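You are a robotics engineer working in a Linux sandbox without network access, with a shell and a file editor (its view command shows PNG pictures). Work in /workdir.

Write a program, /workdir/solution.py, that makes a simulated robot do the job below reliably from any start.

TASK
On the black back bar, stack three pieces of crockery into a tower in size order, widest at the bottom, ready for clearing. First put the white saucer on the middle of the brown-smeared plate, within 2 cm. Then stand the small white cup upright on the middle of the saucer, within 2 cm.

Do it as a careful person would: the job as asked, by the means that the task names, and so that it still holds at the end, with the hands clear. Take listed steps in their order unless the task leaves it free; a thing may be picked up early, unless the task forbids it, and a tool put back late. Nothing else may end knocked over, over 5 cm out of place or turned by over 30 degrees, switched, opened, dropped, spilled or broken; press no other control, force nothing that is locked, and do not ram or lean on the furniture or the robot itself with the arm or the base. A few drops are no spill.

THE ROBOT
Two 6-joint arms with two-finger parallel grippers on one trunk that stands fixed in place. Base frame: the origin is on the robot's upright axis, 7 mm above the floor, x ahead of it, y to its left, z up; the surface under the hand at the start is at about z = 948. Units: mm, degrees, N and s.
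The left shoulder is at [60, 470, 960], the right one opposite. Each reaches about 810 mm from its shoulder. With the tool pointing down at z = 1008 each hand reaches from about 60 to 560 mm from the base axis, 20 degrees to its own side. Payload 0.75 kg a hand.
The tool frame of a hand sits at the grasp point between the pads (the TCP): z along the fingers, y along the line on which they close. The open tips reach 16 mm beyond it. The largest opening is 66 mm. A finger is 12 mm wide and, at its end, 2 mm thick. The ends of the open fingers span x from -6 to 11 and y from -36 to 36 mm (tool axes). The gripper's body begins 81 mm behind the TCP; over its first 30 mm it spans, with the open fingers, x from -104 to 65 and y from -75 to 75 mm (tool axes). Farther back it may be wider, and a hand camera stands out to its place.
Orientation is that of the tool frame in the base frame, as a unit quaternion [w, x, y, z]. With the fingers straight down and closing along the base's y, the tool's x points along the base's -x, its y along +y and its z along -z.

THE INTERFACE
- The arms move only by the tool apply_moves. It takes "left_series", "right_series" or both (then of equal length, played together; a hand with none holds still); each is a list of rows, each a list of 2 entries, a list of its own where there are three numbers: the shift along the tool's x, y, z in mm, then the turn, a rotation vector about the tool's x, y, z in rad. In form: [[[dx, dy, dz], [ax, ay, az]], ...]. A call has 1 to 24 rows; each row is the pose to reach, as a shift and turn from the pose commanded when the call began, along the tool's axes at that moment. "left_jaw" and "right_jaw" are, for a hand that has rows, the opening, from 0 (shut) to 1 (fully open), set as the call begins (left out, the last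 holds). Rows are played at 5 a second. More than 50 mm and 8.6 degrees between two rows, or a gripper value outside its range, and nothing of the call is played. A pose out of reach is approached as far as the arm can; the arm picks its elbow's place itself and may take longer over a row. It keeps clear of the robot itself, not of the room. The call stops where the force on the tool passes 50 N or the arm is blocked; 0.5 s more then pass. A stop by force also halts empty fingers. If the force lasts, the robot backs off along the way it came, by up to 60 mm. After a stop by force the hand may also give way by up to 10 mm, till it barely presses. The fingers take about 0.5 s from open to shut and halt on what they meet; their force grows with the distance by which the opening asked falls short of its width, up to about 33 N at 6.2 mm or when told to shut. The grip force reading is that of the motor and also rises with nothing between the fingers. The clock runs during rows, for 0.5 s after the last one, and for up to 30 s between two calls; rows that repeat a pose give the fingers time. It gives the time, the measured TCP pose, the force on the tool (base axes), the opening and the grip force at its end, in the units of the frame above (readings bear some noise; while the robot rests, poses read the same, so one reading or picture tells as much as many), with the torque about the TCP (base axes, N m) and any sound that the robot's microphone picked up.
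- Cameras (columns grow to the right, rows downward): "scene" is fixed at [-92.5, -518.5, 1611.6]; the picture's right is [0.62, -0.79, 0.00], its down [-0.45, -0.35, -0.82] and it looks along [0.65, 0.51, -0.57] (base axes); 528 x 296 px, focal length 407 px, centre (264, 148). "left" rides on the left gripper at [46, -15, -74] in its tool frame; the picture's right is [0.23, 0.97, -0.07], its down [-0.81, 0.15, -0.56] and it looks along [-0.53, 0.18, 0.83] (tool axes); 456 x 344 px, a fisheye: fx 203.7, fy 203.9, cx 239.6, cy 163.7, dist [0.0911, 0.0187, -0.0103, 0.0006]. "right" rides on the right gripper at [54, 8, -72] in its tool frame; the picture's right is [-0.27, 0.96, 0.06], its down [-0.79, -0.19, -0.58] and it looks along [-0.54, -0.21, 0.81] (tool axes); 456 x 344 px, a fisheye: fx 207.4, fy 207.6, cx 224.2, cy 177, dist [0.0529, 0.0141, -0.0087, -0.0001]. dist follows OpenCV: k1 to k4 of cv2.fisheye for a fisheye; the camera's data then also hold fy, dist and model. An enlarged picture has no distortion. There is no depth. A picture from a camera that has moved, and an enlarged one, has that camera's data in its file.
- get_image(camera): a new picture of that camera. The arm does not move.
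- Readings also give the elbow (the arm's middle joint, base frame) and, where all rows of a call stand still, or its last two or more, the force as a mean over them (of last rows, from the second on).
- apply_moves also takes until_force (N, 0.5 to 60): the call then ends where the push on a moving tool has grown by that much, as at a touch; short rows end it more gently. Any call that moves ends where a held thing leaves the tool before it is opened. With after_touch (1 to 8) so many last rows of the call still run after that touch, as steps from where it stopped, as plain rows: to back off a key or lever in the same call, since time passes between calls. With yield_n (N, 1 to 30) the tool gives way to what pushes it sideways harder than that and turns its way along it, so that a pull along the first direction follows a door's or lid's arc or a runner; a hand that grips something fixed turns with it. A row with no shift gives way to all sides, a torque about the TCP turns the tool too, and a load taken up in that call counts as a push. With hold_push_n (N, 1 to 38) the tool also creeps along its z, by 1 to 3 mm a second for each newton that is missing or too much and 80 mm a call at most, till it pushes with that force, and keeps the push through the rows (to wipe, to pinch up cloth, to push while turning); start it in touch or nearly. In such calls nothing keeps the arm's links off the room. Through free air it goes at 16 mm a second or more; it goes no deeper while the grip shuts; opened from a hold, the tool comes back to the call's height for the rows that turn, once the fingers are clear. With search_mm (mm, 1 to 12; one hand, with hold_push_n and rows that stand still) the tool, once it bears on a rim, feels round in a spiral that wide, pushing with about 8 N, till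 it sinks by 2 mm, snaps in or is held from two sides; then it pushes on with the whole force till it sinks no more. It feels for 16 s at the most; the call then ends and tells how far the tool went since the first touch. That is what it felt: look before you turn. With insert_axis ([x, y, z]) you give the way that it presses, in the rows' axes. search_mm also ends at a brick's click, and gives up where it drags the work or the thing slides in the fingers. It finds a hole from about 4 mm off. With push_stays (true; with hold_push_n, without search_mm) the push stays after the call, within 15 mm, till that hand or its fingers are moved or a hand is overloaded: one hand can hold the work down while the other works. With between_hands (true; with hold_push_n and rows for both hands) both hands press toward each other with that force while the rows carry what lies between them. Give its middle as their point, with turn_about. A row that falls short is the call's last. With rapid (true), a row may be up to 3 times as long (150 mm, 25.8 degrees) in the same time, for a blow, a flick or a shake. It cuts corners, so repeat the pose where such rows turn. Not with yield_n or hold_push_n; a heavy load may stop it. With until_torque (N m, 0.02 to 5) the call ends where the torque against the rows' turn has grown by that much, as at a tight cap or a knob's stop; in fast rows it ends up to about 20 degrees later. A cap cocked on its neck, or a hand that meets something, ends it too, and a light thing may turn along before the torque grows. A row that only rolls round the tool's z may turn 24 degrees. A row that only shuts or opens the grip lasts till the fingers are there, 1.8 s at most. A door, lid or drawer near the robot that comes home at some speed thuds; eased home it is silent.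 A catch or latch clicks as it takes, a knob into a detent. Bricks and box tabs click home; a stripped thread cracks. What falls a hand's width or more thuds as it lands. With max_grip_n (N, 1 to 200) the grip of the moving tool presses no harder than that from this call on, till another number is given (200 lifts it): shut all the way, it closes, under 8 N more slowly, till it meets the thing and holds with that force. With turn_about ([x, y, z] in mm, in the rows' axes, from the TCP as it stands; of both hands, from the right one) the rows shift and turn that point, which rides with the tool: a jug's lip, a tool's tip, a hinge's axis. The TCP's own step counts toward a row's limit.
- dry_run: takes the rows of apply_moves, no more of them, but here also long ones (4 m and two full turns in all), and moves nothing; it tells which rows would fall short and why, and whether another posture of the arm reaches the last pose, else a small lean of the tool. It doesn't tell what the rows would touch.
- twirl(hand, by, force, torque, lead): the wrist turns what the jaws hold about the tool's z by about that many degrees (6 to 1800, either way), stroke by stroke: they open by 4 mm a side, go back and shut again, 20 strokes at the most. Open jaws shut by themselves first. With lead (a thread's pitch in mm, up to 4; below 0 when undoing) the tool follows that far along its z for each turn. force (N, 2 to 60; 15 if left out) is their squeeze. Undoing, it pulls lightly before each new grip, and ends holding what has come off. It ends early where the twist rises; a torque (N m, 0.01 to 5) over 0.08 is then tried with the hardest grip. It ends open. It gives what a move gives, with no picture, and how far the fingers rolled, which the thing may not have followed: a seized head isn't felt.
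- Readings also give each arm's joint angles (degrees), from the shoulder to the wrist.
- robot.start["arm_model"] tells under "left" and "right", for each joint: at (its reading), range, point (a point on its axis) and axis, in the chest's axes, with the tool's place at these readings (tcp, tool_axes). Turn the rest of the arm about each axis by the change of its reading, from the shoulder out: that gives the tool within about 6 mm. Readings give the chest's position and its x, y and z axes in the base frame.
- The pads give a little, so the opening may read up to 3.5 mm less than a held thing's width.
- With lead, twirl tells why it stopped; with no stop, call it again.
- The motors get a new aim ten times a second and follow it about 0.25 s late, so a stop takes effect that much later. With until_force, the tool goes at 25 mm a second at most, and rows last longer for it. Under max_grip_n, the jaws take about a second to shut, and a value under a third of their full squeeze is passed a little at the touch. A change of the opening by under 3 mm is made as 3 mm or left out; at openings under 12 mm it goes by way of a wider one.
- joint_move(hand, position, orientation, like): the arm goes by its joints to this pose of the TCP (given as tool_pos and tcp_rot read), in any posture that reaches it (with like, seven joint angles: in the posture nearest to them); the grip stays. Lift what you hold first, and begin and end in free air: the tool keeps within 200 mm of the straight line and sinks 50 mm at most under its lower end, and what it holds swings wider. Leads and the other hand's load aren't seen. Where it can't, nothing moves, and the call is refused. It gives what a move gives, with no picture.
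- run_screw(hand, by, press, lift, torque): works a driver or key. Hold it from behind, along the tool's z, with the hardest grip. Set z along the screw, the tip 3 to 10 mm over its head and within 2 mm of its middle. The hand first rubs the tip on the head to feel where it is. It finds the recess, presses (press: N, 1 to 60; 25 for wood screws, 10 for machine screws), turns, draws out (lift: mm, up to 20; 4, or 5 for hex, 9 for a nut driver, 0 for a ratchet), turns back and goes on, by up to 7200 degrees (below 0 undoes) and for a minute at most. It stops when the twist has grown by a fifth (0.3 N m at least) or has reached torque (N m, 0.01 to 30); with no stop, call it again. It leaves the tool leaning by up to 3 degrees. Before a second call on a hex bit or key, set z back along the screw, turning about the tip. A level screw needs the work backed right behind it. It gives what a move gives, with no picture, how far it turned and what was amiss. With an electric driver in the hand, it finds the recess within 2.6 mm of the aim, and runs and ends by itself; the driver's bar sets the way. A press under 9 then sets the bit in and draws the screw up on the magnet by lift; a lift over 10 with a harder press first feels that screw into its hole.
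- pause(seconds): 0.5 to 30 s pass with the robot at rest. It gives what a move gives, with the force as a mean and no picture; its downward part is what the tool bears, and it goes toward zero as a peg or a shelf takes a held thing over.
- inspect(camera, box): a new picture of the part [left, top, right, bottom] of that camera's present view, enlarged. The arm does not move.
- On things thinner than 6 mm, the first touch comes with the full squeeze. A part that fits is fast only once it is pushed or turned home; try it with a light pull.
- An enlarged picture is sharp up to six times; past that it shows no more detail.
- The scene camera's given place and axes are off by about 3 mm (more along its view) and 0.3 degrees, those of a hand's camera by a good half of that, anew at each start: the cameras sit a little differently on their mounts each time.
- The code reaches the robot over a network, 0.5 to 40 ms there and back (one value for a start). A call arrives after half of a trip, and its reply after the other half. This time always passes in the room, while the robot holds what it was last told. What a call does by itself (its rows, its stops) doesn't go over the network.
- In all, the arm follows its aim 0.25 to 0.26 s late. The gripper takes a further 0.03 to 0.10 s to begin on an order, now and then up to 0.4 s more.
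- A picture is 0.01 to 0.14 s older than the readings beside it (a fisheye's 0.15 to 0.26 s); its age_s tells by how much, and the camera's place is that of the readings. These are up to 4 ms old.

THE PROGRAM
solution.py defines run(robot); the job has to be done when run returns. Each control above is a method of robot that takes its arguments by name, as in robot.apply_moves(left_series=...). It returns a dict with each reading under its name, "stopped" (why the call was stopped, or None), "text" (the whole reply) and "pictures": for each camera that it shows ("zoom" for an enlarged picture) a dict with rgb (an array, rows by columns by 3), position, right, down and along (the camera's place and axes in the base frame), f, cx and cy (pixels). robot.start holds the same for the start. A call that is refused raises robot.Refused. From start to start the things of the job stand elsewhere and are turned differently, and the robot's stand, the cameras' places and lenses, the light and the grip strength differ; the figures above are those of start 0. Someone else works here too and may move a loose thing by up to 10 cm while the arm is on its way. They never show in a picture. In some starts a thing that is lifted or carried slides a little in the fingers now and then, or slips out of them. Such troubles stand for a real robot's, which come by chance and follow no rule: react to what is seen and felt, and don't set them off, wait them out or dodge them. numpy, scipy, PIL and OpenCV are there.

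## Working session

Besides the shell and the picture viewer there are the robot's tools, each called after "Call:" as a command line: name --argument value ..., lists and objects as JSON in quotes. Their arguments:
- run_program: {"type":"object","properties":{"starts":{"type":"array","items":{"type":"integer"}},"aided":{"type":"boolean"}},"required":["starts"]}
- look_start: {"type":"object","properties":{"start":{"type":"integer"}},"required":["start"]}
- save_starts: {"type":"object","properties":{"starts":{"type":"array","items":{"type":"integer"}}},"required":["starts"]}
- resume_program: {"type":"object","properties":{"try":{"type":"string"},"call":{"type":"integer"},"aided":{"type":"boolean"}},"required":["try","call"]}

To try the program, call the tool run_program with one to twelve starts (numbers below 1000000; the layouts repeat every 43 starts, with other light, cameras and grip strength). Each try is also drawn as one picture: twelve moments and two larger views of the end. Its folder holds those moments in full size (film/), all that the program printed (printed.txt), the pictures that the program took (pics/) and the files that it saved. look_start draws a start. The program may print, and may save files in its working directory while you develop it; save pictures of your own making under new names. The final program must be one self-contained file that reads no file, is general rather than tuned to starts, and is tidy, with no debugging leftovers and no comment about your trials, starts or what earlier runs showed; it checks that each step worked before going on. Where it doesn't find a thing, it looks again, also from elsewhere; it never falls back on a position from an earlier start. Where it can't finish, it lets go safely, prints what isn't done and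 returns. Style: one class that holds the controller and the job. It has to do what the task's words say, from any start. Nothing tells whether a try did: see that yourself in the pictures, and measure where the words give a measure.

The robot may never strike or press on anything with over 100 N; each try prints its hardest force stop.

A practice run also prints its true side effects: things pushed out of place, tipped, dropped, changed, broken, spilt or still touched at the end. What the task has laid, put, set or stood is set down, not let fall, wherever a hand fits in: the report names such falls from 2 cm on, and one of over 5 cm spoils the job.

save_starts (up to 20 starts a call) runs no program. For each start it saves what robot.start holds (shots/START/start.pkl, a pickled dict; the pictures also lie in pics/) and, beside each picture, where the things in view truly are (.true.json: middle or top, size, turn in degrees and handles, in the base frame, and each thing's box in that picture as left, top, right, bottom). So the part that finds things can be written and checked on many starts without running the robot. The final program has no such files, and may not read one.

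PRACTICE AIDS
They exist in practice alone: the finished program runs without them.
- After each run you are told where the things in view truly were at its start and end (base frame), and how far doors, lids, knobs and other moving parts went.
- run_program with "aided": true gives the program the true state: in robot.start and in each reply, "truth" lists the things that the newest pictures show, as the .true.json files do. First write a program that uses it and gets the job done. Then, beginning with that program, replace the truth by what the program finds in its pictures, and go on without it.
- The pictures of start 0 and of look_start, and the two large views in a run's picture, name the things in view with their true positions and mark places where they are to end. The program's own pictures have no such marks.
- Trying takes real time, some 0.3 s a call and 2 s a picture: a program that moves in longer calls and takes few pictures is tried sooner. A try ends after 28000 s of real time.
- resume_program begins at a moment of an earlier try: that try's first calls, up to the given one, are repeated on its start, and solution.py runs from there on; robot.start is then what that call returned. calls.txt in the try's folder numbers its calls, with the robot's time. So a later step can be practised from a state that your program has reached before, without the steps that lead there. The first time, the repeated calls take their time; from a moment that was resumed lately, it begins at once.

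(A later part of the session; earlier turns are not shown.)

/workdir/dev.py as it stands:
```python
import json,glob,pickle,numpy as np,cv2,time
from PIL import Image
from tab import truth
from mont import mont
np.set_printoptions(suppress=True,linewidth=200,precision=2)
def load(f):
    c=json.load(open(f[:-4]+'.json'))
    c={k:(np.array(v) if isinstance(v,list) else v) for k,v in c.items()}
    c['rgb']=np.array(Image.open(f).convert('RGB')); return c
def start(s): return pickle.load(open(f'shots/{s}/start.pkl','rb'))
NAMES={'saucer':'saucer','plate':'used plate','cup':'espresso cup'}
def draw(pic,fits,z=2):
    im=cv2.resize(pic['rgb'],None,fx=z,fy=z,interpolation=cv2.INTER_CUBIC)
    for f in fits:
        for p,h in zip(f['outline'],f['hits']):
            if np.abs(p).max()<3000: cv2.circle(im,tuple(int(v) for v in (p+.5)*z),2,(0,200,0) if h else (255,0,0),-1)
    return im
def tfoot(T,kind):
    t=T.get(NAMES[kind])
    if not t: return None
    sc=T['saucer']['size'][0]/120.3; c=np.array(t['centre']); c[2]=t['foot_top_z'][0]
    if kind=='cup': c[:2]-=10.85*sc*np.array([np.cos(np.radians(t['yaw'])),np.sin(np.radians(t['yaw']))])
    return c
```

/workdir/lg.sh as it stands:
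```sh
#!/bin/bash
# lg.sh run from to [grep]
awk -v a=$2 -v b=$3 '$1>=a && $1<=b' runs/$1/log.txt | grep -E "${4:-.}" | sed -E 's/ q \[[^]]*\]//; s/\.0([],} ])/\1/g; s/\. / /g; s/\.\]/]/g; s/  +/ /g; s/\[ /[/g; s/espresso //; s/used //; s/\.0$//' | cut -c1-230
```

```bash
cd /workdir && sed -n 266,410p job.py
```

```text
    def scoop_pose(self, hand, saucer, under, height, swing, tilt=SCOOP_TILT, opening=SCOOP_OPENING):
        """The lower fingertip so far under a saucer's rim, and so high above its foot."""
        tip = [0, 0, TIP] - self.tool_up(hand, "saucer", 90) * (opening / 2 + 2)
        forward = under - RADIUS["saucer"] * self.scale
        return self.pose_at(hand, saucer, forward, height, tip, self.tool_up(hand, "saucer", tilt), swing)

    def level_pose(self, hand, piece, forward, height, tilt, swing, back=1.0):
        """The fingers side by side, pointing at a place forward of and above a piece's foot from so far back."""
        return self.pose_at(hand, piece, forward, height, [0, 0, back], self.tool_up(hand, "cup", tilt), swing)

    def cup_way(self, load, cup, swing):
        """The open fingers pass round the cup's narrower lower half, then rise to its straight upper half."""
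        return [self.level_pose(load["hand"], cup, ahead, max(height * self.scale, load["floor"]), load["tilt"], swing)
                for ahead, height in ((-38, 35), (-10, 31), (0, CUP_GRIP))]

    def usual_hold(self, hand, kind, tilt):
        """How a piece comes to lie in the fingers, in tool axes."""
        if kind == "cup":
            up = self.tool_up(hand, kind, tilt)
            return make_piece(kind, [0, 0, 1] - up * CUP_GRIP * self.scale, self.scale, up)
        up, inward = self.tool_up(hand, kind, 76.5), self.tool_up(hand, kind, 166.5)
        return make_piece(kind, [0, 0, 4] + (60 * inward - 11 * up) * self.scale, self.scale, up)

    def carry_pose(self, load, place, gap, swing, forward=0.0, tilt=CARRY_TILT):
        """The pose that holds a load over a place, its lowest point so far above the place's foot."""
        hand, hold = load["hand"], load["hold"]
        up = self.tool_up(hand, "saucer", tilt) if hold["kind"] == "saucer" else hold["axis"]
        sag = -((surface(hold) - hold["foot"]) @ up).min()
        return self.pose_at(hand, place, forward, gap + sag, hold["foot"], up, swing)

    def lookout(self, load, place, swing):
        """The stop near a place from which the hand's camera sees it past the load."""
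        heading = self.heading(load["hand"], self.carry_pose(load, place, 0, swing))
        forward, inward = LOOKOUT[load["hold"]["kind"]]
        leftward = -inward if load["hand"] == "left" else inward
        return moved(place, turn(UP * np.radians(heading)) @ [forward, leftward, 0])

    def in_room(self, hand, hold):
        position, axes = self.tool(hand)
        return make_piece(hold["kind"], position + axes @ hold["foot"], self.scale, axes @ hold["axis"])

    def in_tool(self, hand, piece):
        position, axes = self.tool(hand)
        return make_piece(piece["kind"], (piece["foot"] - position) @ axes, self.scale, piece["axis"] @ axes)

    # ---- planning

    def effort(self, hand, poses, pieces):
        """How awkward a few poses are: infinite where out of reach or in the way of a piece."""
        gap = min(self.clearance(hand, pose, pieces) for pose in poses)
        if gap < 3 or not all(self.feasible(hand, pose) for pose in poses):
            return np.inf
        spans, radii = zip(*[self.stretch(hand, pose) for pose in poses])
        return (0.4 * abs(poses[0][5]) + max(0, max(spans) - 560) + 0.5 * max(0, 200 - min(radii))
                + 4 * max(0, 15 - gap))

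    def bystanders(self, kind, place=None):
        """The other pieces, without those at a place."""
        return [other for name, other in self.where.items()
                if name != kind and not (place and apart(other, place) < 40)]

    def handle_effort(self, hand, pose):
        """The cup's handle has to point away from the hand, or in between its fingers."""
        off = 0.0 if self.handle is None else abs(wrap(self.handle - self.heading(hand, pose)))
        return np.inf if 54 < off < 155 else 2 * np.clip(off - 38, 0, 16)

    def take_effort(self, load, piece, swing):
        hand, tilt, kind = load["hand"], load["tilt"], piece["kind"]
        extra = 12 * self.failures.count((kind, hand, swing))
        if kind == "saucer":
            poses = [self.scoop_pose(hand, piece, *stage, swing) for stage in ((-22, 5), (-4, 0), (14, 0))]
        else:
            poses = [self.level_pose(hand, piece, -54, 46, tilt, swing)] + self.cup_way(load, piece, swing)
            extra += self.handle_effort(hand, poses[-1]) + abs(tilt - 52) + 5 * max(0, tilt - 60) + 0.1 * load["floor"]
            # The fingertips still hold a cup that stands a little beyond the TCP's reach.
            beyond = self.stretch(hand, poses[-1])[0] - LONGEST_SPAN
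            if 0 < beyond < TIP + 8:
                poses, extra = [self.drawn_in(hand, pose) for pose in poses], extra + 0.3 * beyond ** 2
        return self.effort(hand, poses, self.bystanders(kind)) + extra

    def put_effort(self, load, place, swing):
        hand, kind = load["hand"], load["hold"]["kind"]
        poses = [self.carry_pose(load, place, HIGH_GAP[kind], swing),
                 self.drawn_in(hand, self.carry_pose(load, self.lookout(load, place, swing), HIGH_GAP[kind], swing))]
        if kind == "saucer":
            poses.append(self.scoop_pose(hand, place, 5, 16, swing, 48))
        return self.effort(hand, poses, self.bystanders(kind, place))

    def plan(self, piece, place):
        """The easiest way for one hand to bring a piece to a place, or None."""
        options = []
        for hand in HANDS:
            if max(np.linalg.norm(end["foot"] - self.shoulder[hand]) for end in (piece, place)) > self.links.sum() + 60:
                continue
            for tilt, floor in CUP_APPROACHES if piece["kind"] == "cup" else [(CARRY_TILT, 0)]:
                load = {"hand": hand, "tilt": tilt, "floor": floor, "hold": self.usual_hold(hand, piece["kind"], tilt)}
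                takes = {swing: self.take_effort(load, piece, swing) for swing in SWINGS}
                puts = {swing: self.put_effort(load, place, swing) for swing in SWINGS}
                options += [dict(load, swing=first, effort=takes[first] + puts[second])
                            for first in SWINGS for second in SWINGS if np.sign(first) == np.sign(second)]
        return min([option for option in options if option["effort"] < np.inf],
                   key=lambda option: option["effort"], default=None)

    def free_spot(self, piece):
        """A bare place among those where the crockery stood, from which a piece can go on to the plate."""
        pic, plate, kind = self.picture("scene"), self.where["plate"], piece["kind"]
        radius = RADIUS[kind]
        bright = channel(pic, "bright")
        bare = np.nanmedian(sample(bright, project(pic, circle(plate, 110, 0)))) + 50
        low, high = np.min(self.stood, 0), np.max(self.stood, 0)
        spots = [make_piece(kind, [x, y, self.level], self.scale)
                 for x in np.arange(low[0], high[0] + 1, 35) for y in np.arange(low[1], high[1] + 1, 35)]
        for spot in sorted(spots, key=lambda spot: abs(spot["foot"][1]) + 0.5 * spot["foot"][0]):
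            roomy = all(apart(spot, other) > radius + RADIUS[other["kind"]] + 35 for other in self.bystanders(kind))
            shade = sample(bright, project(pic, [circle(spot, part * radius, 0) for part in (0.3, 0.7, 1.2)]))
            if roomy and (shade < bare).mean() > 0.9 and self.plan(piece, spot) and self.plan(spot, plate):
                return spot
        raise Setback(f"no hand can bring the {kind} to the plate")

    def easiest_swing(self, place):
        """The swing with which the load is best set down at a place, without the wrist having to turn over."""
        load = self.load
        effort, swing = min((self.put_effort(load, place, swing) + 0.1 * abs(swing - load["swing"]), swing)
                            for swing in SWINGS if np.sign(swing) == np.sign(load["swing"]))
        return swing if effort < np.inf else load["swing"]

    def route(self, place, swing):
        """The stops (place, swing) on the load's way to a place, clear of the cup."""
        load = self.load
        hand, kind = load["hand"], load["hold"]["kind"]
        first, last = (complex(*(end["foot"] - self.shoulder[hand])[:2]) for end in (load["over"], place))
        parts = np.linspace(0, 1, int(abs(last - first) / 38) + 2)[1:]
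        tall = [other for other in self.bystanders(kind) if other["kind"] == "cup"]
        options = []
        for bulge in (0, -50, 50, -100, 100, -150):
            points = first * (last / first) ** parts
            points *= 1 + bulge * np.sin(np.pi * parts) / abs(points)
            stops = [(dict(place, foot=np.r_[self.shoulder[hand][:2] + [point.real, point.imag], place["foot"][2]]),
                      load["swing"] + (swing - load["swing"]) * part) for point, part in zip(points, parts)]
            poses = [self.carry_pose(load, stop, LOW_GAP[kind], between) for stop, between in stops[:-1]]
            gaps = [self.clearance(hand, pose, tall) if self.feasible(hand, pose) else 0.0 for pose in poses]
            gaps += [apart(stop, cup) - 110 * self.scale for stop, _ in stops[:-1] for cup in tall]
            options.append((min(gaps + [20.0]), stops))
        return max(options, key=lambda option: option[0])[1]
```

```bash
cd /workdir && cat arm.py; cat dbg.py
```

```text
HANDS = ("left", "right")
FULL_OPENING = 66.0
TIP = 16.0
BAR_HEIGHT = 938.0  # above the floor, at scale 1; only a first guess
FLOOR = -7.0
WORK_AREA = (550.0, 0.0), 750.0  # its middle, and how far from that pieces are sought
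SEAT = {"saucer": 7.0, "cup": 14.0}  # how high a stacked piece's foot is above the bar, at scale 1
LONGEST_SPAN = 600.0  # shoulder to wrist
NEAREST_WRIST = 165.0  # from the waist's axis
SCOOP_TILT, CARRY_TILT = 51.0, 65.0
SCOOP_OPENING, RELEASE_OPENING = 22.0, 44.0
CUP_GRIP = 39.0  # above the cup's foot, at scale 1
# Tilt of the hand and least height of its TCP; a flat hand reaches farther, but its camera hangs lower.
CUP_APPROACHES = (50, 0), (55, 0), (55, 41), (60, 0), (60, 44), (66, 32), (72, 41)
LOW_GAP = {"saucer": 19.0, "cup": 28.0}  # under a load over the bare bar
HIGH_GAP = {"saucer": 30.0, "cup": 46.0}  # the same near the plate
# Where a hand's camera sees most of the plate past the load: beyond its middle, and toward the other hand.
LOOKOUT = {"saucer": (20.0, 26.0), "cup": (-70.0, 0.0)}
SWINGS = (0, 22, -22, 40, -40, 60, -60)
ROUNDS = 12
# Corners of a shut finger, in tool axes.
FINGER = np.array([[x, y, z] for z, half, thick in ((17, 6, 3), (-38, 20, 27), (-62, 22, 35))
                   for x in (-half, half) for y in (-1, thick)], float)
# Balls of 12 mm radius that outline the hand, in tool axes.
HAND_OUTLINE = np.array([[x, y, z] for x in (-20, 15) for y in (-63, -30, 0, 30, 63) for z in (-93, -105)]
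                        + [[0, y, z] for y, z in ((-40, -30), (40, -30), (-55, -60), (55, -60))]
                        + [[x, y, z] for x, z in ((53, -78), (-60, -95), (-92, -93), (-92, -130)) for y in (-15, 15)],
                        float)
# How far a piece may be from where it is expected: sideways mm, height mm, lean degrees, scale.
SCENE_SLACK = (12, 1, 0.5, 0.015)
HAND_SLACK = (15, 12, 4, 1e-4)
CARRY_SLACK = (14, 5, 2, 1e-4)
CLOSE_SLACK = (4, 2, 1.5, 1e-4)
STILL_SLACK = (0.7, 0.7, 0.5, 1e-4)
HELD_SLACK = {"saucer": (5, 2, 3, 1e-4), "cup": (8, 5, 10, 1e-4)}


class Setback(Exception):
    """A step did not work out, so the robot has to look at the bar again."""


class CrockeryStacker:
    def __init__(self, robot):
        self.robot = robot
        self.now = robot.start
        self.shoulder, self.bent = {}, {}
        for hand in HANDS:
            model = robot.start["arm_model"][hand]
            joints = np.array([model["point"][i] for i in (1, 3, 5)] + [model["tcp"]], float)
            self.shoulder[hand] = joints[0] + robot.start["chest position"]
            self.links = np.linalg.norm(np.diff(joints, axis=0), axis=1)
        self.command = {hand: self.reading(hand) for hand in HANDS}
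        self.target = {hand: self.upright_pose(hand) for hand in HANDS}
        self.adrift = set(HANDS)  # hands whose commanded pose is known only roughly
        self.way = {hand: np.zeros(4, int) for hand in HANDS}
        self.trim = {hand: np.zeros((2, 4)) for hand in HANDS}
        self.skew = {hand: np.eye(3) for hand in HANDS}
        self.eye = np.array(robot.start["pictures"]["scene"]["position"], float)
        self.level = self.scale = self.handle = None
        self.gauged = False
        self.where, self.tower = {}, {}
        self.stood, self.failures = [], []
        self.load = self.attempt = None
        self.tip_error = 0.0

    # ---- arm model

    def reading(self, hand):
        """The TCP's position and axes as last read."""
        w, x, y, z = self.now[hand + "_tcp_rot"]
        return np.array(self.now[hand + "_tool_pos"], float), Rotation.from_quat([x, y, z, w]).as_matrix()

    def tool(self, hand):
        """The reading, with the axes set right by what the hand's camera has shown."""
        position, axes = self.reading(hand)
        return position, axes @ self.skew[hand]

    def axes(self, hand, pose):
        """Tool axes of a pose (x, y, z, tilt away from the shoulder, roll, swing out of the arm's plane)."""
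        d = pose[:3] - self.shoulder[hand]
        heading = np.degrees(np.arctan2(d[1], d[0])) + pose[5]
        return Rotation.from_euler("ZYZ", [heading, 180 - pose[3], pose[4]], degrees=True).as_matrix()

    def posture(self, hand, position, axes):
        """Waist, shoulder, elbow and wrist angles (degrees, upward positive) and the joints' places."""
        upper, fore, last = self.links
        shoulder, wrist = self.shoulder[hand], position - last * axes[:, 2]
        d = wrist - shoulder
        out, span = unit(d * [1, 1, 0]), min(np.linalg.norm(d), upper + fore - 0.1)
        rise = np.arctan2(d[2], d @ out)
        first = rise + np.arccos((upper ** 2 + span ** 2 - fore ** 2) / (2 * upper * span))
        second = rise - np.arccos((fore ** 2 + span ** 2 - upper ** 2) / (2 * fore * span))
        third = np.arctan2(axes[2, 2], axes[:, 2] @ out)
        elbow = shoulder + upper * (np.cos(first) * out + np.sin(first) * UP)
        angles = np.degrees([np.arctan2(d[1], d[0]), first, second - first, third - second])
        return angles, [shoulder, shoulder, elbow, wrist], np.cross(out, UP)

    def lead(self, hand, position, axes):
        """The command that brings the soft joints to a pose, each from the side it comes from."""
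        _, pivots, hinge = self.posture(hand, position, axes)
        load = np.linalg.norm((position - self.shoulder[hand])[:2]) / 500
        band = np.array([[-0.15, -0.1 * load, -0.2, -0.15], [0.15, 2.0 * load, 0.65, 0.4]]) + self.trim[hand]
        extra = np.radians(band[self.way[hand], range(4)])
        for j in (3, 2, 1, 0):
            bend = turn((hinge if j else UP) * extra[j])
            position, axes = pivots[j] + bend @ (position - pivots[j]), bend @ axes
        return position, axes

    def aim(self, hand, point, up, tool_point, tool_up, swing):
        """The pose that lays a point and a direction of the tool on a point and a direction of the room."""
        pose = np.r_[point, 0.0, 0.0, swing]
        for _ in range(5):
            pose[3:5] = 90.0, 0.0
            pose[3] = np.degrees(np.arccos(-tool_up[2]) - np.arctan2(up @ self.axes(hand, pose)[:, 2], up[2]))
            seen = up @ self.axes(hand, pose)
            pose[4] = np.degrees(np.angle(complex(*seen[:2]) / complex(*tool_up[:2])))
            pose[:3] = point - self.axes(hand, pose) @ tool_point
        return pose

    def stretch(self, hand, pose):
        """How far the wrist is from the shoulder, and from the waist's axis."""
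        d = pose[:3] - self.links[2] * self.axes(hand, pose)[:, 2] - self.shoulder[hand]
        return np.linalg.norm(d), np.linalg.norm(d[:2])

    def drawn_in(self, hand, pose):
        """The pose, drawn toward the shoulder as far as the arm's length demands."""
        pose = np.array(pose, float)
        back = unit((self.shoulder[hand] - pose[:3]) * [1, 1, 0])
        for _ in range(8):
            pose[:3] += back * max(0.0, self.stretch(hand, pose)[0] - LONGEST_SPAN)
        return pose

    def feasible(self, hand, pose):
        span, radius = self.stretch(hand, pose)
        if span > LONGEST_SPAN + 0.5 or radius < NEAREST_WRIST:
            return False
        if pose[5] == 0:
            return True
        axes = self.axes(hand, pose)
        _, pivots, hinge = self.posture(hand, pose[:3], axes)
        forearm = unit(pivots[3] - pivots[2])
        straight = np.array([np.cross(forearm, hinge), -hinge, forearm])
        twist, bend, roll = Rotation.from_matrix(straight @ axes).as_euler("ZYZ", degrees=True)
        roll = wrap(twist + roll - pose[4]) + pose[4] - twist
        return abs(twist) < 160 and 12 < bend < 115 and abs(roll) < 160

    def clearance(self, hand, pose, pieces):
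        """The least gap between the hand at a pose and any of the pieces."""
        points = pose[:3] + HAND_OUTLINE @ self.axes(hand, pose).T
        gaps = [100.0]
        for piece in pieces:
            radius, top = PROFILES[piece["kind"]][-1] * self.scale
            d = points - piece["foot"]
            radius += 15 * (piece["kind"] == "cup")
            gaps.append(np.maximum(np.linalg.norm(d[:, :2], axis=1) - radius, d[:, 2] - top).min() - 12)
        return min(gaps)

    # ---- motion

    def play(self, hand, goals, opening=None, **options):
        """Send commanded poses as rows; False if the hand was stopped or fell short."""
        path = [self.command[hand]]
        for position, axes in goals:
            start, start_axes = path[-1]
            twist = Rotation.from_matrix(start_axes.T @ axes).as_rotvec()
            parts = int(max(np.linalg.norm(position - start) / 45, np.linalg.norm(twist) / np.radians(7.0))) + 1
            path += [(start + (position - start) * i / parts, start_axes @ turn(twist * i / parts))
                     for i in range(1, parts + 1)]
        if opening is not None:
            options[hand + "_jaw"] = float(np.clip(opening / FULL_OPENING, 0, 1))
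        for first in range(1, len(path), 20):
            start, start_axes = self.command[hand]
            chunk = path[first:first + 20]
            options[hand + "_series"] = [[((position - start) @ start_axes).tolist(),
                                          Rotation.from_matrix(start_axes.T @ axes).as_rotvec().tolist()]
                                         for position, axes in chunk]
            self.now = self.robot.apply_moves(**options)
            if self.now["stopped"] or "out of reach" in self.now["text"]:
                self.guess_command(hand)
                return False
            self.command[hand] = chunk[-1]
        return True

    def guess_command(self, hand):
        """Infer a hand's commanded pose from its reading, after a move that did not arrive."""
        here = self.reading(hand)
        self.command[hand] = here if self.now["stopped"] else self.lead(hand, *here)
        self.adrift.add(hand)

    def move(self, hand, pose, step=25.0, opening=None, free=True, arc=False, **options):
        """Move in a line to a pose, step mm a row; in free air, learn how far the joints lag."""
        start, pose = self.target[hand], self.drawn_in(hand, pose)
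        ends = [complex(*(end[:2] - self.shoulder[hand][:2])) for end in (start, pose)]
        count = int(max(np.linalg.norm(pose[:3] - start[:3]) / step, np.abs(pose[3:] - start[3:]).max() * 5 / step)) + 1
        begin = self.posture(hand, *self.tool(hand))[0]
        angles = begin if free else self.bent[hand]
        poses, goals = [], []
        for i in range(1, count + 1):
            between = start + (pose - start) * i / count
            if arc:
                place = ends[0] * (ends[1] / ends[0]) ** (i / count)
                between[:2] = self.shoulder[hand][:2] + [place.real, place.imag]
            poses.append(self.drawn_in(hand, between))
            position, axes = poses[-1][:3], self.axes(hand, poses[-1])
            wanted = self.posture(hand, position, axes)[0]
            moving = abs(wanted - angles) > 0.12
            self.way[hand] = np.where(moving, wanted > angles, self.way[hand])
            angles = self.bent[hand] = np.where(moving, wanted, angles)
            goals.append(self.lead(hand, position, axes @ self.skew[hand].T))
        done = self.play(hand, goals + goals[-1:] * (2 if free else 1), opening, **options)
        position, axes = self.tool(hand)
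        if done and np.linalg.norm(position - pose[:3]) > 35:
            self.guess_command(hand)
            done = False
        if not done:
            pose = min(poses, key=lambda other: np.linalg.norm(self.axes(hand, other) - axes))
            pose[:3] = position
        elif free:
            error = np.clip(wanted - self.posture(hand, position, axes)[0], -1, 1) * (abs(wanted - begin) > 0.12)
            self.trim[hand][self.way[hand], range(4)] += 0.5 * error
            self.trim[hand] = np.clip(self.trim[hand], -1.2, 1.2)
        self.target[hand] = pose
        return done

    def jaws(self, hand, opening, rows=3, **options):
        return self.play(hand, [self.command[hand]] * rows, opening, **options)

    def upright_pose(self, hand):
        """The pose that points a hand straight down, just above where it is."""
        position, axes = self.reading(hand)
        pose = np.r_[position + 4 * UP, 0.0, 0.0, 0.0]
        pose[4] = np.degrees(Rotation.from_matrix(self.axes(hand, pose).T @ axes).as_rotvec()[2])
        return pose

    def take_command(self, hand, pose):
        """Bring a hand to an upright pose by its joints, so that its commanded pose is known exactly."""
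        x, y, z, w = Rotation.from_matrix(self.axes(hand, pose)).as_quat()
        like = [*self.now[hand + "_joint angles"][:4], 0.0, 100.0, -pose[4]]
        try:
            self.now = self.robot.joint_move(hand=hand, position=pose[:3].tolist(), orientation=[w, x, y, z], like=like)
        except self.robot.Refused:
            return
        if self.now["stopped"]:
            self.target[hand], self.command[hand] = self.upright_pose(hand), self.reading(hand)
        else:
            self.target[hand], self.command[hand] = pose, (pose[:3].copy(), self.axes(hand, pose))
            self.adrift.discard(hand)


import json as _json
class _Spy:
    def __init__(s,r):
        s.r=r; s.start=r.start; s.Refused=r.Refused; s.T={}; s.log=open('log.txt','w'); s.n=0; s.pics=[]; s.note(r.start)
    def w(s,*a): print(s.n,*a,file=s.log,flush=True)
    def note(s,o):
        for t in o.get('truth') or []:
            if 'centre' in t and t['name'] in ('saucer','used plate','espresso cup'):
                v=(t['centre'],t['tilt'],t['yaw'])
                if s.T.get(t['name'],{}).get('v')!=v: s.w('   TRUE',t['name'],*v)
                s.T[t['name']]=dict(t,v=v)
    def __getattr__(s,name):
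        def f(**k):
            o=getattr(s.r,name)(**k); s.n+=1; s.note(o)
            if name=='apply_moves' and (o['stopped'] or not o['text'].startswith('time')): s.w('TEXT',o['text'].split('time:')[0][:400],o['stopped'])
            for c,p in o.get('pictures',{}).items():
                s.pics.append(dict(n=s.n,cam=k.get('camera'),zoom=c=='zoom',pic=dict(p),T=dict(s.T),stack=[x.name for x in __import__('traceback').extract_stack()[4:-1]]))
            return o
        return f
_LAST={}
def _wrap(f,key):
    def g(*a,**k):
        r=f(*a,**k); _LAST[key]=round(float(r['support']),2); return r
    return g
fit_outline=_wrap(fit_outline,'sup'); best_fit=_wrap(best_fit,'best')
class _D(CrockeryStacker):
    def move(s,h,pose,*a,**k):
        d=super().move(h,pose,*a,**k); p,R=s.tool(h); o=s.now
        s.robot.w(' mv',h[0],pose.round(0),'e',(p-pose[:3]).round(1),'q',np.round(o[h+'_joint angles'][4:]),'F',np.round(o[h+'_wrist_force']),'w',o[h+'_grip_width']); return d
    def jaws(s,h,*a,**k):
        d=super().jaws(h,*a,**k); s.robot.w(' jaws',a[0],s.now[h+'_grip_width']); return d
    def plan(s,*a,**k):
        r=super().plan(*a,**k); s.robot.w('PLAN',a[0]['kind'],r and {k:v for k,v in r.items() if k!='hold'}); return r
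    def survey(s):
        super().survey(); s.robot.w('SURVEY level',round(s.level or 0,1),'scale',round(s.scale or 0,3),'handle',s.handle and round(s.handle),{k:v['foot'].round().tolist() for k,v in s.where.items()},{k:v.round().tolist() for k,v in s.tower.items()})
    def track(s,h,piece,*a,**k):
        try: r=super().track(h,piece,*a,**k)
        finally: s.robot.pics[-1].update(guess={x:piece[x] for x in ('kind','foot','axis','scale')},args=a)
        s.robot.w('track',r['kind'],r['foot'].round(1),'skew',np.degrees(Rotation.from_matrix(s.skew[h]).as_rotvec()).round(1),'sup',_LAST.get('sup')); return r
    def picture(s,c,*a,**k):
        r=super().picture(c,*a,**k); s.robot.pics[-1].update(scale=s.scale,level=s.level,hold=s.load and s.load['hold'])
        if c!='scene': s.robot.pics[-1].update(tool=s.tool(c),width=s.now[c+'_grip_width'])
        return r
    def check_hold(s):
        h=s.load['hold']; super().check_hold(); r=s.load['hold']; d=np.linalg.norm(r['foot']-h['foot'])>5
        s.robot.w('hold',r['foot'].round(1),r['axis'].round(2),_LAST.get('best'),'SLID' if d else ''); return d
    def look_closely(s,h,piece):
        try: r=super().look_closely(h,piece)
        finally: s.robot.pics[-1].update(guess={x:piece[x] for x in ('kind','foot','axis','scale')}); s.robot.w('closely sup',_LAST.get('best'))
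        s.robot.w('track close',r['kind'],r['foot'].round(1),np.degrees(r['axis'][:2]).round(1)); return r
    def touch_down(s,*a,**k):
        r=super().touch_down(*a,**k); s.robot.w('touch',round(r,1)); return r
def run(robot):
    np.set_printoptions(suppress=True,linewidth=200,legacy='1.25')
    spy=_Spy(robot)
    import builtins,pickle
    def pr(*a,**k):
        builtins.print(*a,**k)
        if 'file' not in k: spy.w('PRINT',*a)
    _D.run.__globals__['print']=pr
    try: _HOOK(spy).run()
    finally: pickle.dump(spy.pics,open('pics.pkl','wb'))
_HOOK=_D
```

```bash
cd /workdir && ./lg.sh 043_start17205 0 400 'SURVEY|PLAN|PRINT'; echo; cat t47.py; echo; cat t39.py
```

```text
10 SURVEY level 956.9 scale 1.028 handle -15 {'plate': [610, 294, 957], 'cup': [705, 130, 956], 'saucer': [645, 570, 957]} {}
10 PLAN saucer {'hand': 'left', 'tilt': 65, 'floor': 0, 'swing': 0, 'effort': 0}
77 SURVEY level 956.3 scale 1.028 handle -15 {'plate': [611, 293, 956], 'cup': [705, 130, 956], 'saucer': [615, 291, 963]} {'saucer': [4, -2, 7]}
77 PLAN cup {'hand': 'left', 'tilt': 55, 'floor': 41, 'swing': 0, 'effort': 34.250241623541235}
81 PRINT Looking again: the cup is not where it was.
85 SURVEY level 956.3 scale 1.028 handle None {'plate': [611, 293, 956], 'cup': [792, 168, 956], 'saucer': [615, 291, 963]} {'saucer': [4, -2, 7]}
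85 PLAN cup None
86 PLAN cup None
86 PLAN cup None
86 PLAN cup None
86 PLAN cup None
86 PLAN cup None
86 PLAN cup None
86 PLAN cup None
86 PLAN cup None
86 PLAN cup None
86 PLAN cup None
86 PLAN cup None
86 PLAN cup None
86 PLAN cup None
86 PLAN cup None
86 PLAN cup None
86 PLAN cup None
86 PLAN cup None
86 PLAN cup None
86 PLAN cup None
86 PLAN cup None
86 PLAN cup None
86 PLAN cup None
86 PLAN cup None
86 PLAN cup None
86 PLAN cup None
86 PLAN cup None
86 PLAN cup None
86 PLAN cup None
86 PLAN cup None
86 PLAN cup None
86 PLAN cup None
86 PLAN cup None
86 PLAN cup None
86 PLAN cup None
86 PLAN cup None
86 PLAN cup None
86 PLAN cup None
86 PLAN cup None
86 PLAN cup None
86 PLAN cup None
86 PLAN cup None
86 PLAN cup None
86 PRINT Looking again: no hand can bring the cup to the plate.
89 SURVEY level 956.3 scale 1.028 handle None {'plate': [611, 293, 956], 'cup': [792, 168, 956], 'saucer': [615, 291, 963]} {'saucer': [4, -2, 7]}
89 PLAN cup None
90 PLAN cup None
90 PLAN cup None
90 PLAN cup None
90 PLAN cup None
90 PLAN cup None
90 PLAN cup None
90 PLAN cup None
90 PLAN cup None
90 PLAN cup None
90 PLAN cup None
90 PLAN cup None
90 PLAN cup None
90 PLAN cup None
90 PLAN cup None
90 PLAN cup None
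90 PLAN cup None
90 PLAN cup None
90 PLAN cup None
90 PLAN cup None
90 PLAN cup None
90 PLAN cup None
90 PLAN cup None
90 PLAN cup None
90 PLAN cup None
90 PLAN cup None
90 PLAN cup None
90 PLAN cup None
90 PLAN cup None
90 PLAN cup None
90 PLAN cup None
90 PLAN cup None
90 PLAN cup None
90 PLAN cup None
90 PLAN cup None
90 PLAN cup None
90 PLAN cup None
90 PLAN cup None
90 PLAN cup None
90 PLAN cup None
90 PLAN cup None
90 PLAN cup None
90 PLAN cup None
90 PRINT Looking again: no hand can bring the cup to the plate.
93 SURVEY level 956.3 scale 1.028 handle None {'plate': [611, 293, 956], 'cup': [792, 168, 956], 'saucer': [615, 291, 963]} {'saucer': [4, -2, 7]}
93 PRINT Not done: the cup is not seen on the middle of the saucer.

from dev import *
import sys
def build(*f):
    g={}; exec(''.join(open(x).read() for x in f),g); return g
N=build('vis.py','arm.py','job.py'); O=build('vis_v6.py','arm_v6.py','job_v6.py'); globals().update({k:N[k] for k in ('make_piece','UP','moved')})
class R: pass
def P(p): return p and (p['hand'][0],int(p['tilt']),p.get('floor',''),p['swing'],round(p['effort']))
for s in list(range(40))+[107]:
    T=truth(s%100); r=R(); r.start=start(s%100)
    if s==18: T['used plate']=dict(centre=[489.,98,985],foot_top_z=[977,0])
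    if s==5: T['used plate']=dict(centre=[602.,289,964],foot_top_z=[957,0])
    o=[]
    for G in (O,N):
        c=G['CrockeryStacker'](r)
        c.scale=T['saucer']['size'][0]/120.3; c.level=T['saucer']['foot_top_z'][0]; c.handle=T['espresso cup']['yaw']
        W=c.where={k:make_piece(k,tfoot(T,k),c.scale) for k in NAMES}
        if s==107: W['cup']['foot'][:2]=691,-40
        a=c.plan(W['saucer'],W['plate']); W['saucer']=dict(W['saucer'],foot=W['plate']['foot']+7*UP)
        t=time.time(); b=c.plan(W['cup'],W['plate']); t=time.time()-t
        c.handle+=20; W['cup']=dict(W['cup'],foot=W['plate']['foot']+14*UP); d=c.plan(W['cup'],W['plate'])
        o.append([P(a),P(b),P(d)])
    diff=[(i,x,y) for i,(x,y) in enumerate(zip(*o)) if not x or not y or (x[0],x[1],x[3])!=(y[0],y[1],y[3]) or y[2]]
    if diff: print(s,diff,round(t,1))

from dev import *
import sys
exec(open('vis.py').read()+open('arm.py').read()+open('job.py').read())
class R: pass
tot=0
for s in map(int,sys.argv[1:]):
    T=truth(s); r=R(); r.start=start(s); c=CrockeryStacker(r)
    if s==18: T['used plate']=dict(centre=[489.,98,985],foot_top_z=[977,0])
    if 'used plate' not in T or 'espresso cup' not in T: print(s,'skip'); continue
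    c.scale=T['saucer']['size'][0]/120.3; c.level=T['saucer']['foot_top_z'][0]; c.handle=T['espresso cup']['yaw']
    W={k:make_piece(k,tfoot(T,k),c.scale) for k in NAMES}
    for kind in ('cup','saucer'):
        for a in range(0,360,45):
            c.where=dict(W)
            if kind=='cup': c.where['saucer']=dict(W['saucer'],foot=W['plate']['foot']+7*UP)
            p=c.where[kind]=moved(W[kind],turn(UP*np.radians(a))@[95,0,0])
            if any(apart(p,o)<(RADIUS[kind]+RADIUS[o['kind']])*c.scale+3 for o in c.bystanders(kind)): continue
            tot+=1
            pl=c.plan(p,c.where['plate'])
            if pl is None:
                takes=[min(c.take_effort(dict(hand=h,tilt=t),p,sw) for sw in SWINGS for t in ((50,55,60,66,72) if kind=='cup' else (65,))) for h in HANDS]
                c.stood=[w['foot'] for w in W.values()]+[p['foot']]
                pic=dict(r.start['pictures']['scene']); pic['rgb']=0*np.asarray(pic['rgb'])+30; c.picture=lambda cam:pic
                try: sp=c.free_spot(p)['foot'][:2].round()
                except Setback: sp=None
                print('SPOT',sp,s,kind,a,p['foot'][:2].round(),'plate',W['plate']['foot'][:2].round(),'dist',[round(np.linalg.norm((p['foot']-c.shoulder[h])[:2])) for h in HANDS],'gap',round(c.room_to_plate(p)),'handle',c.handle,'takes',np.round(takes),flush=True)
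print(tot)
```

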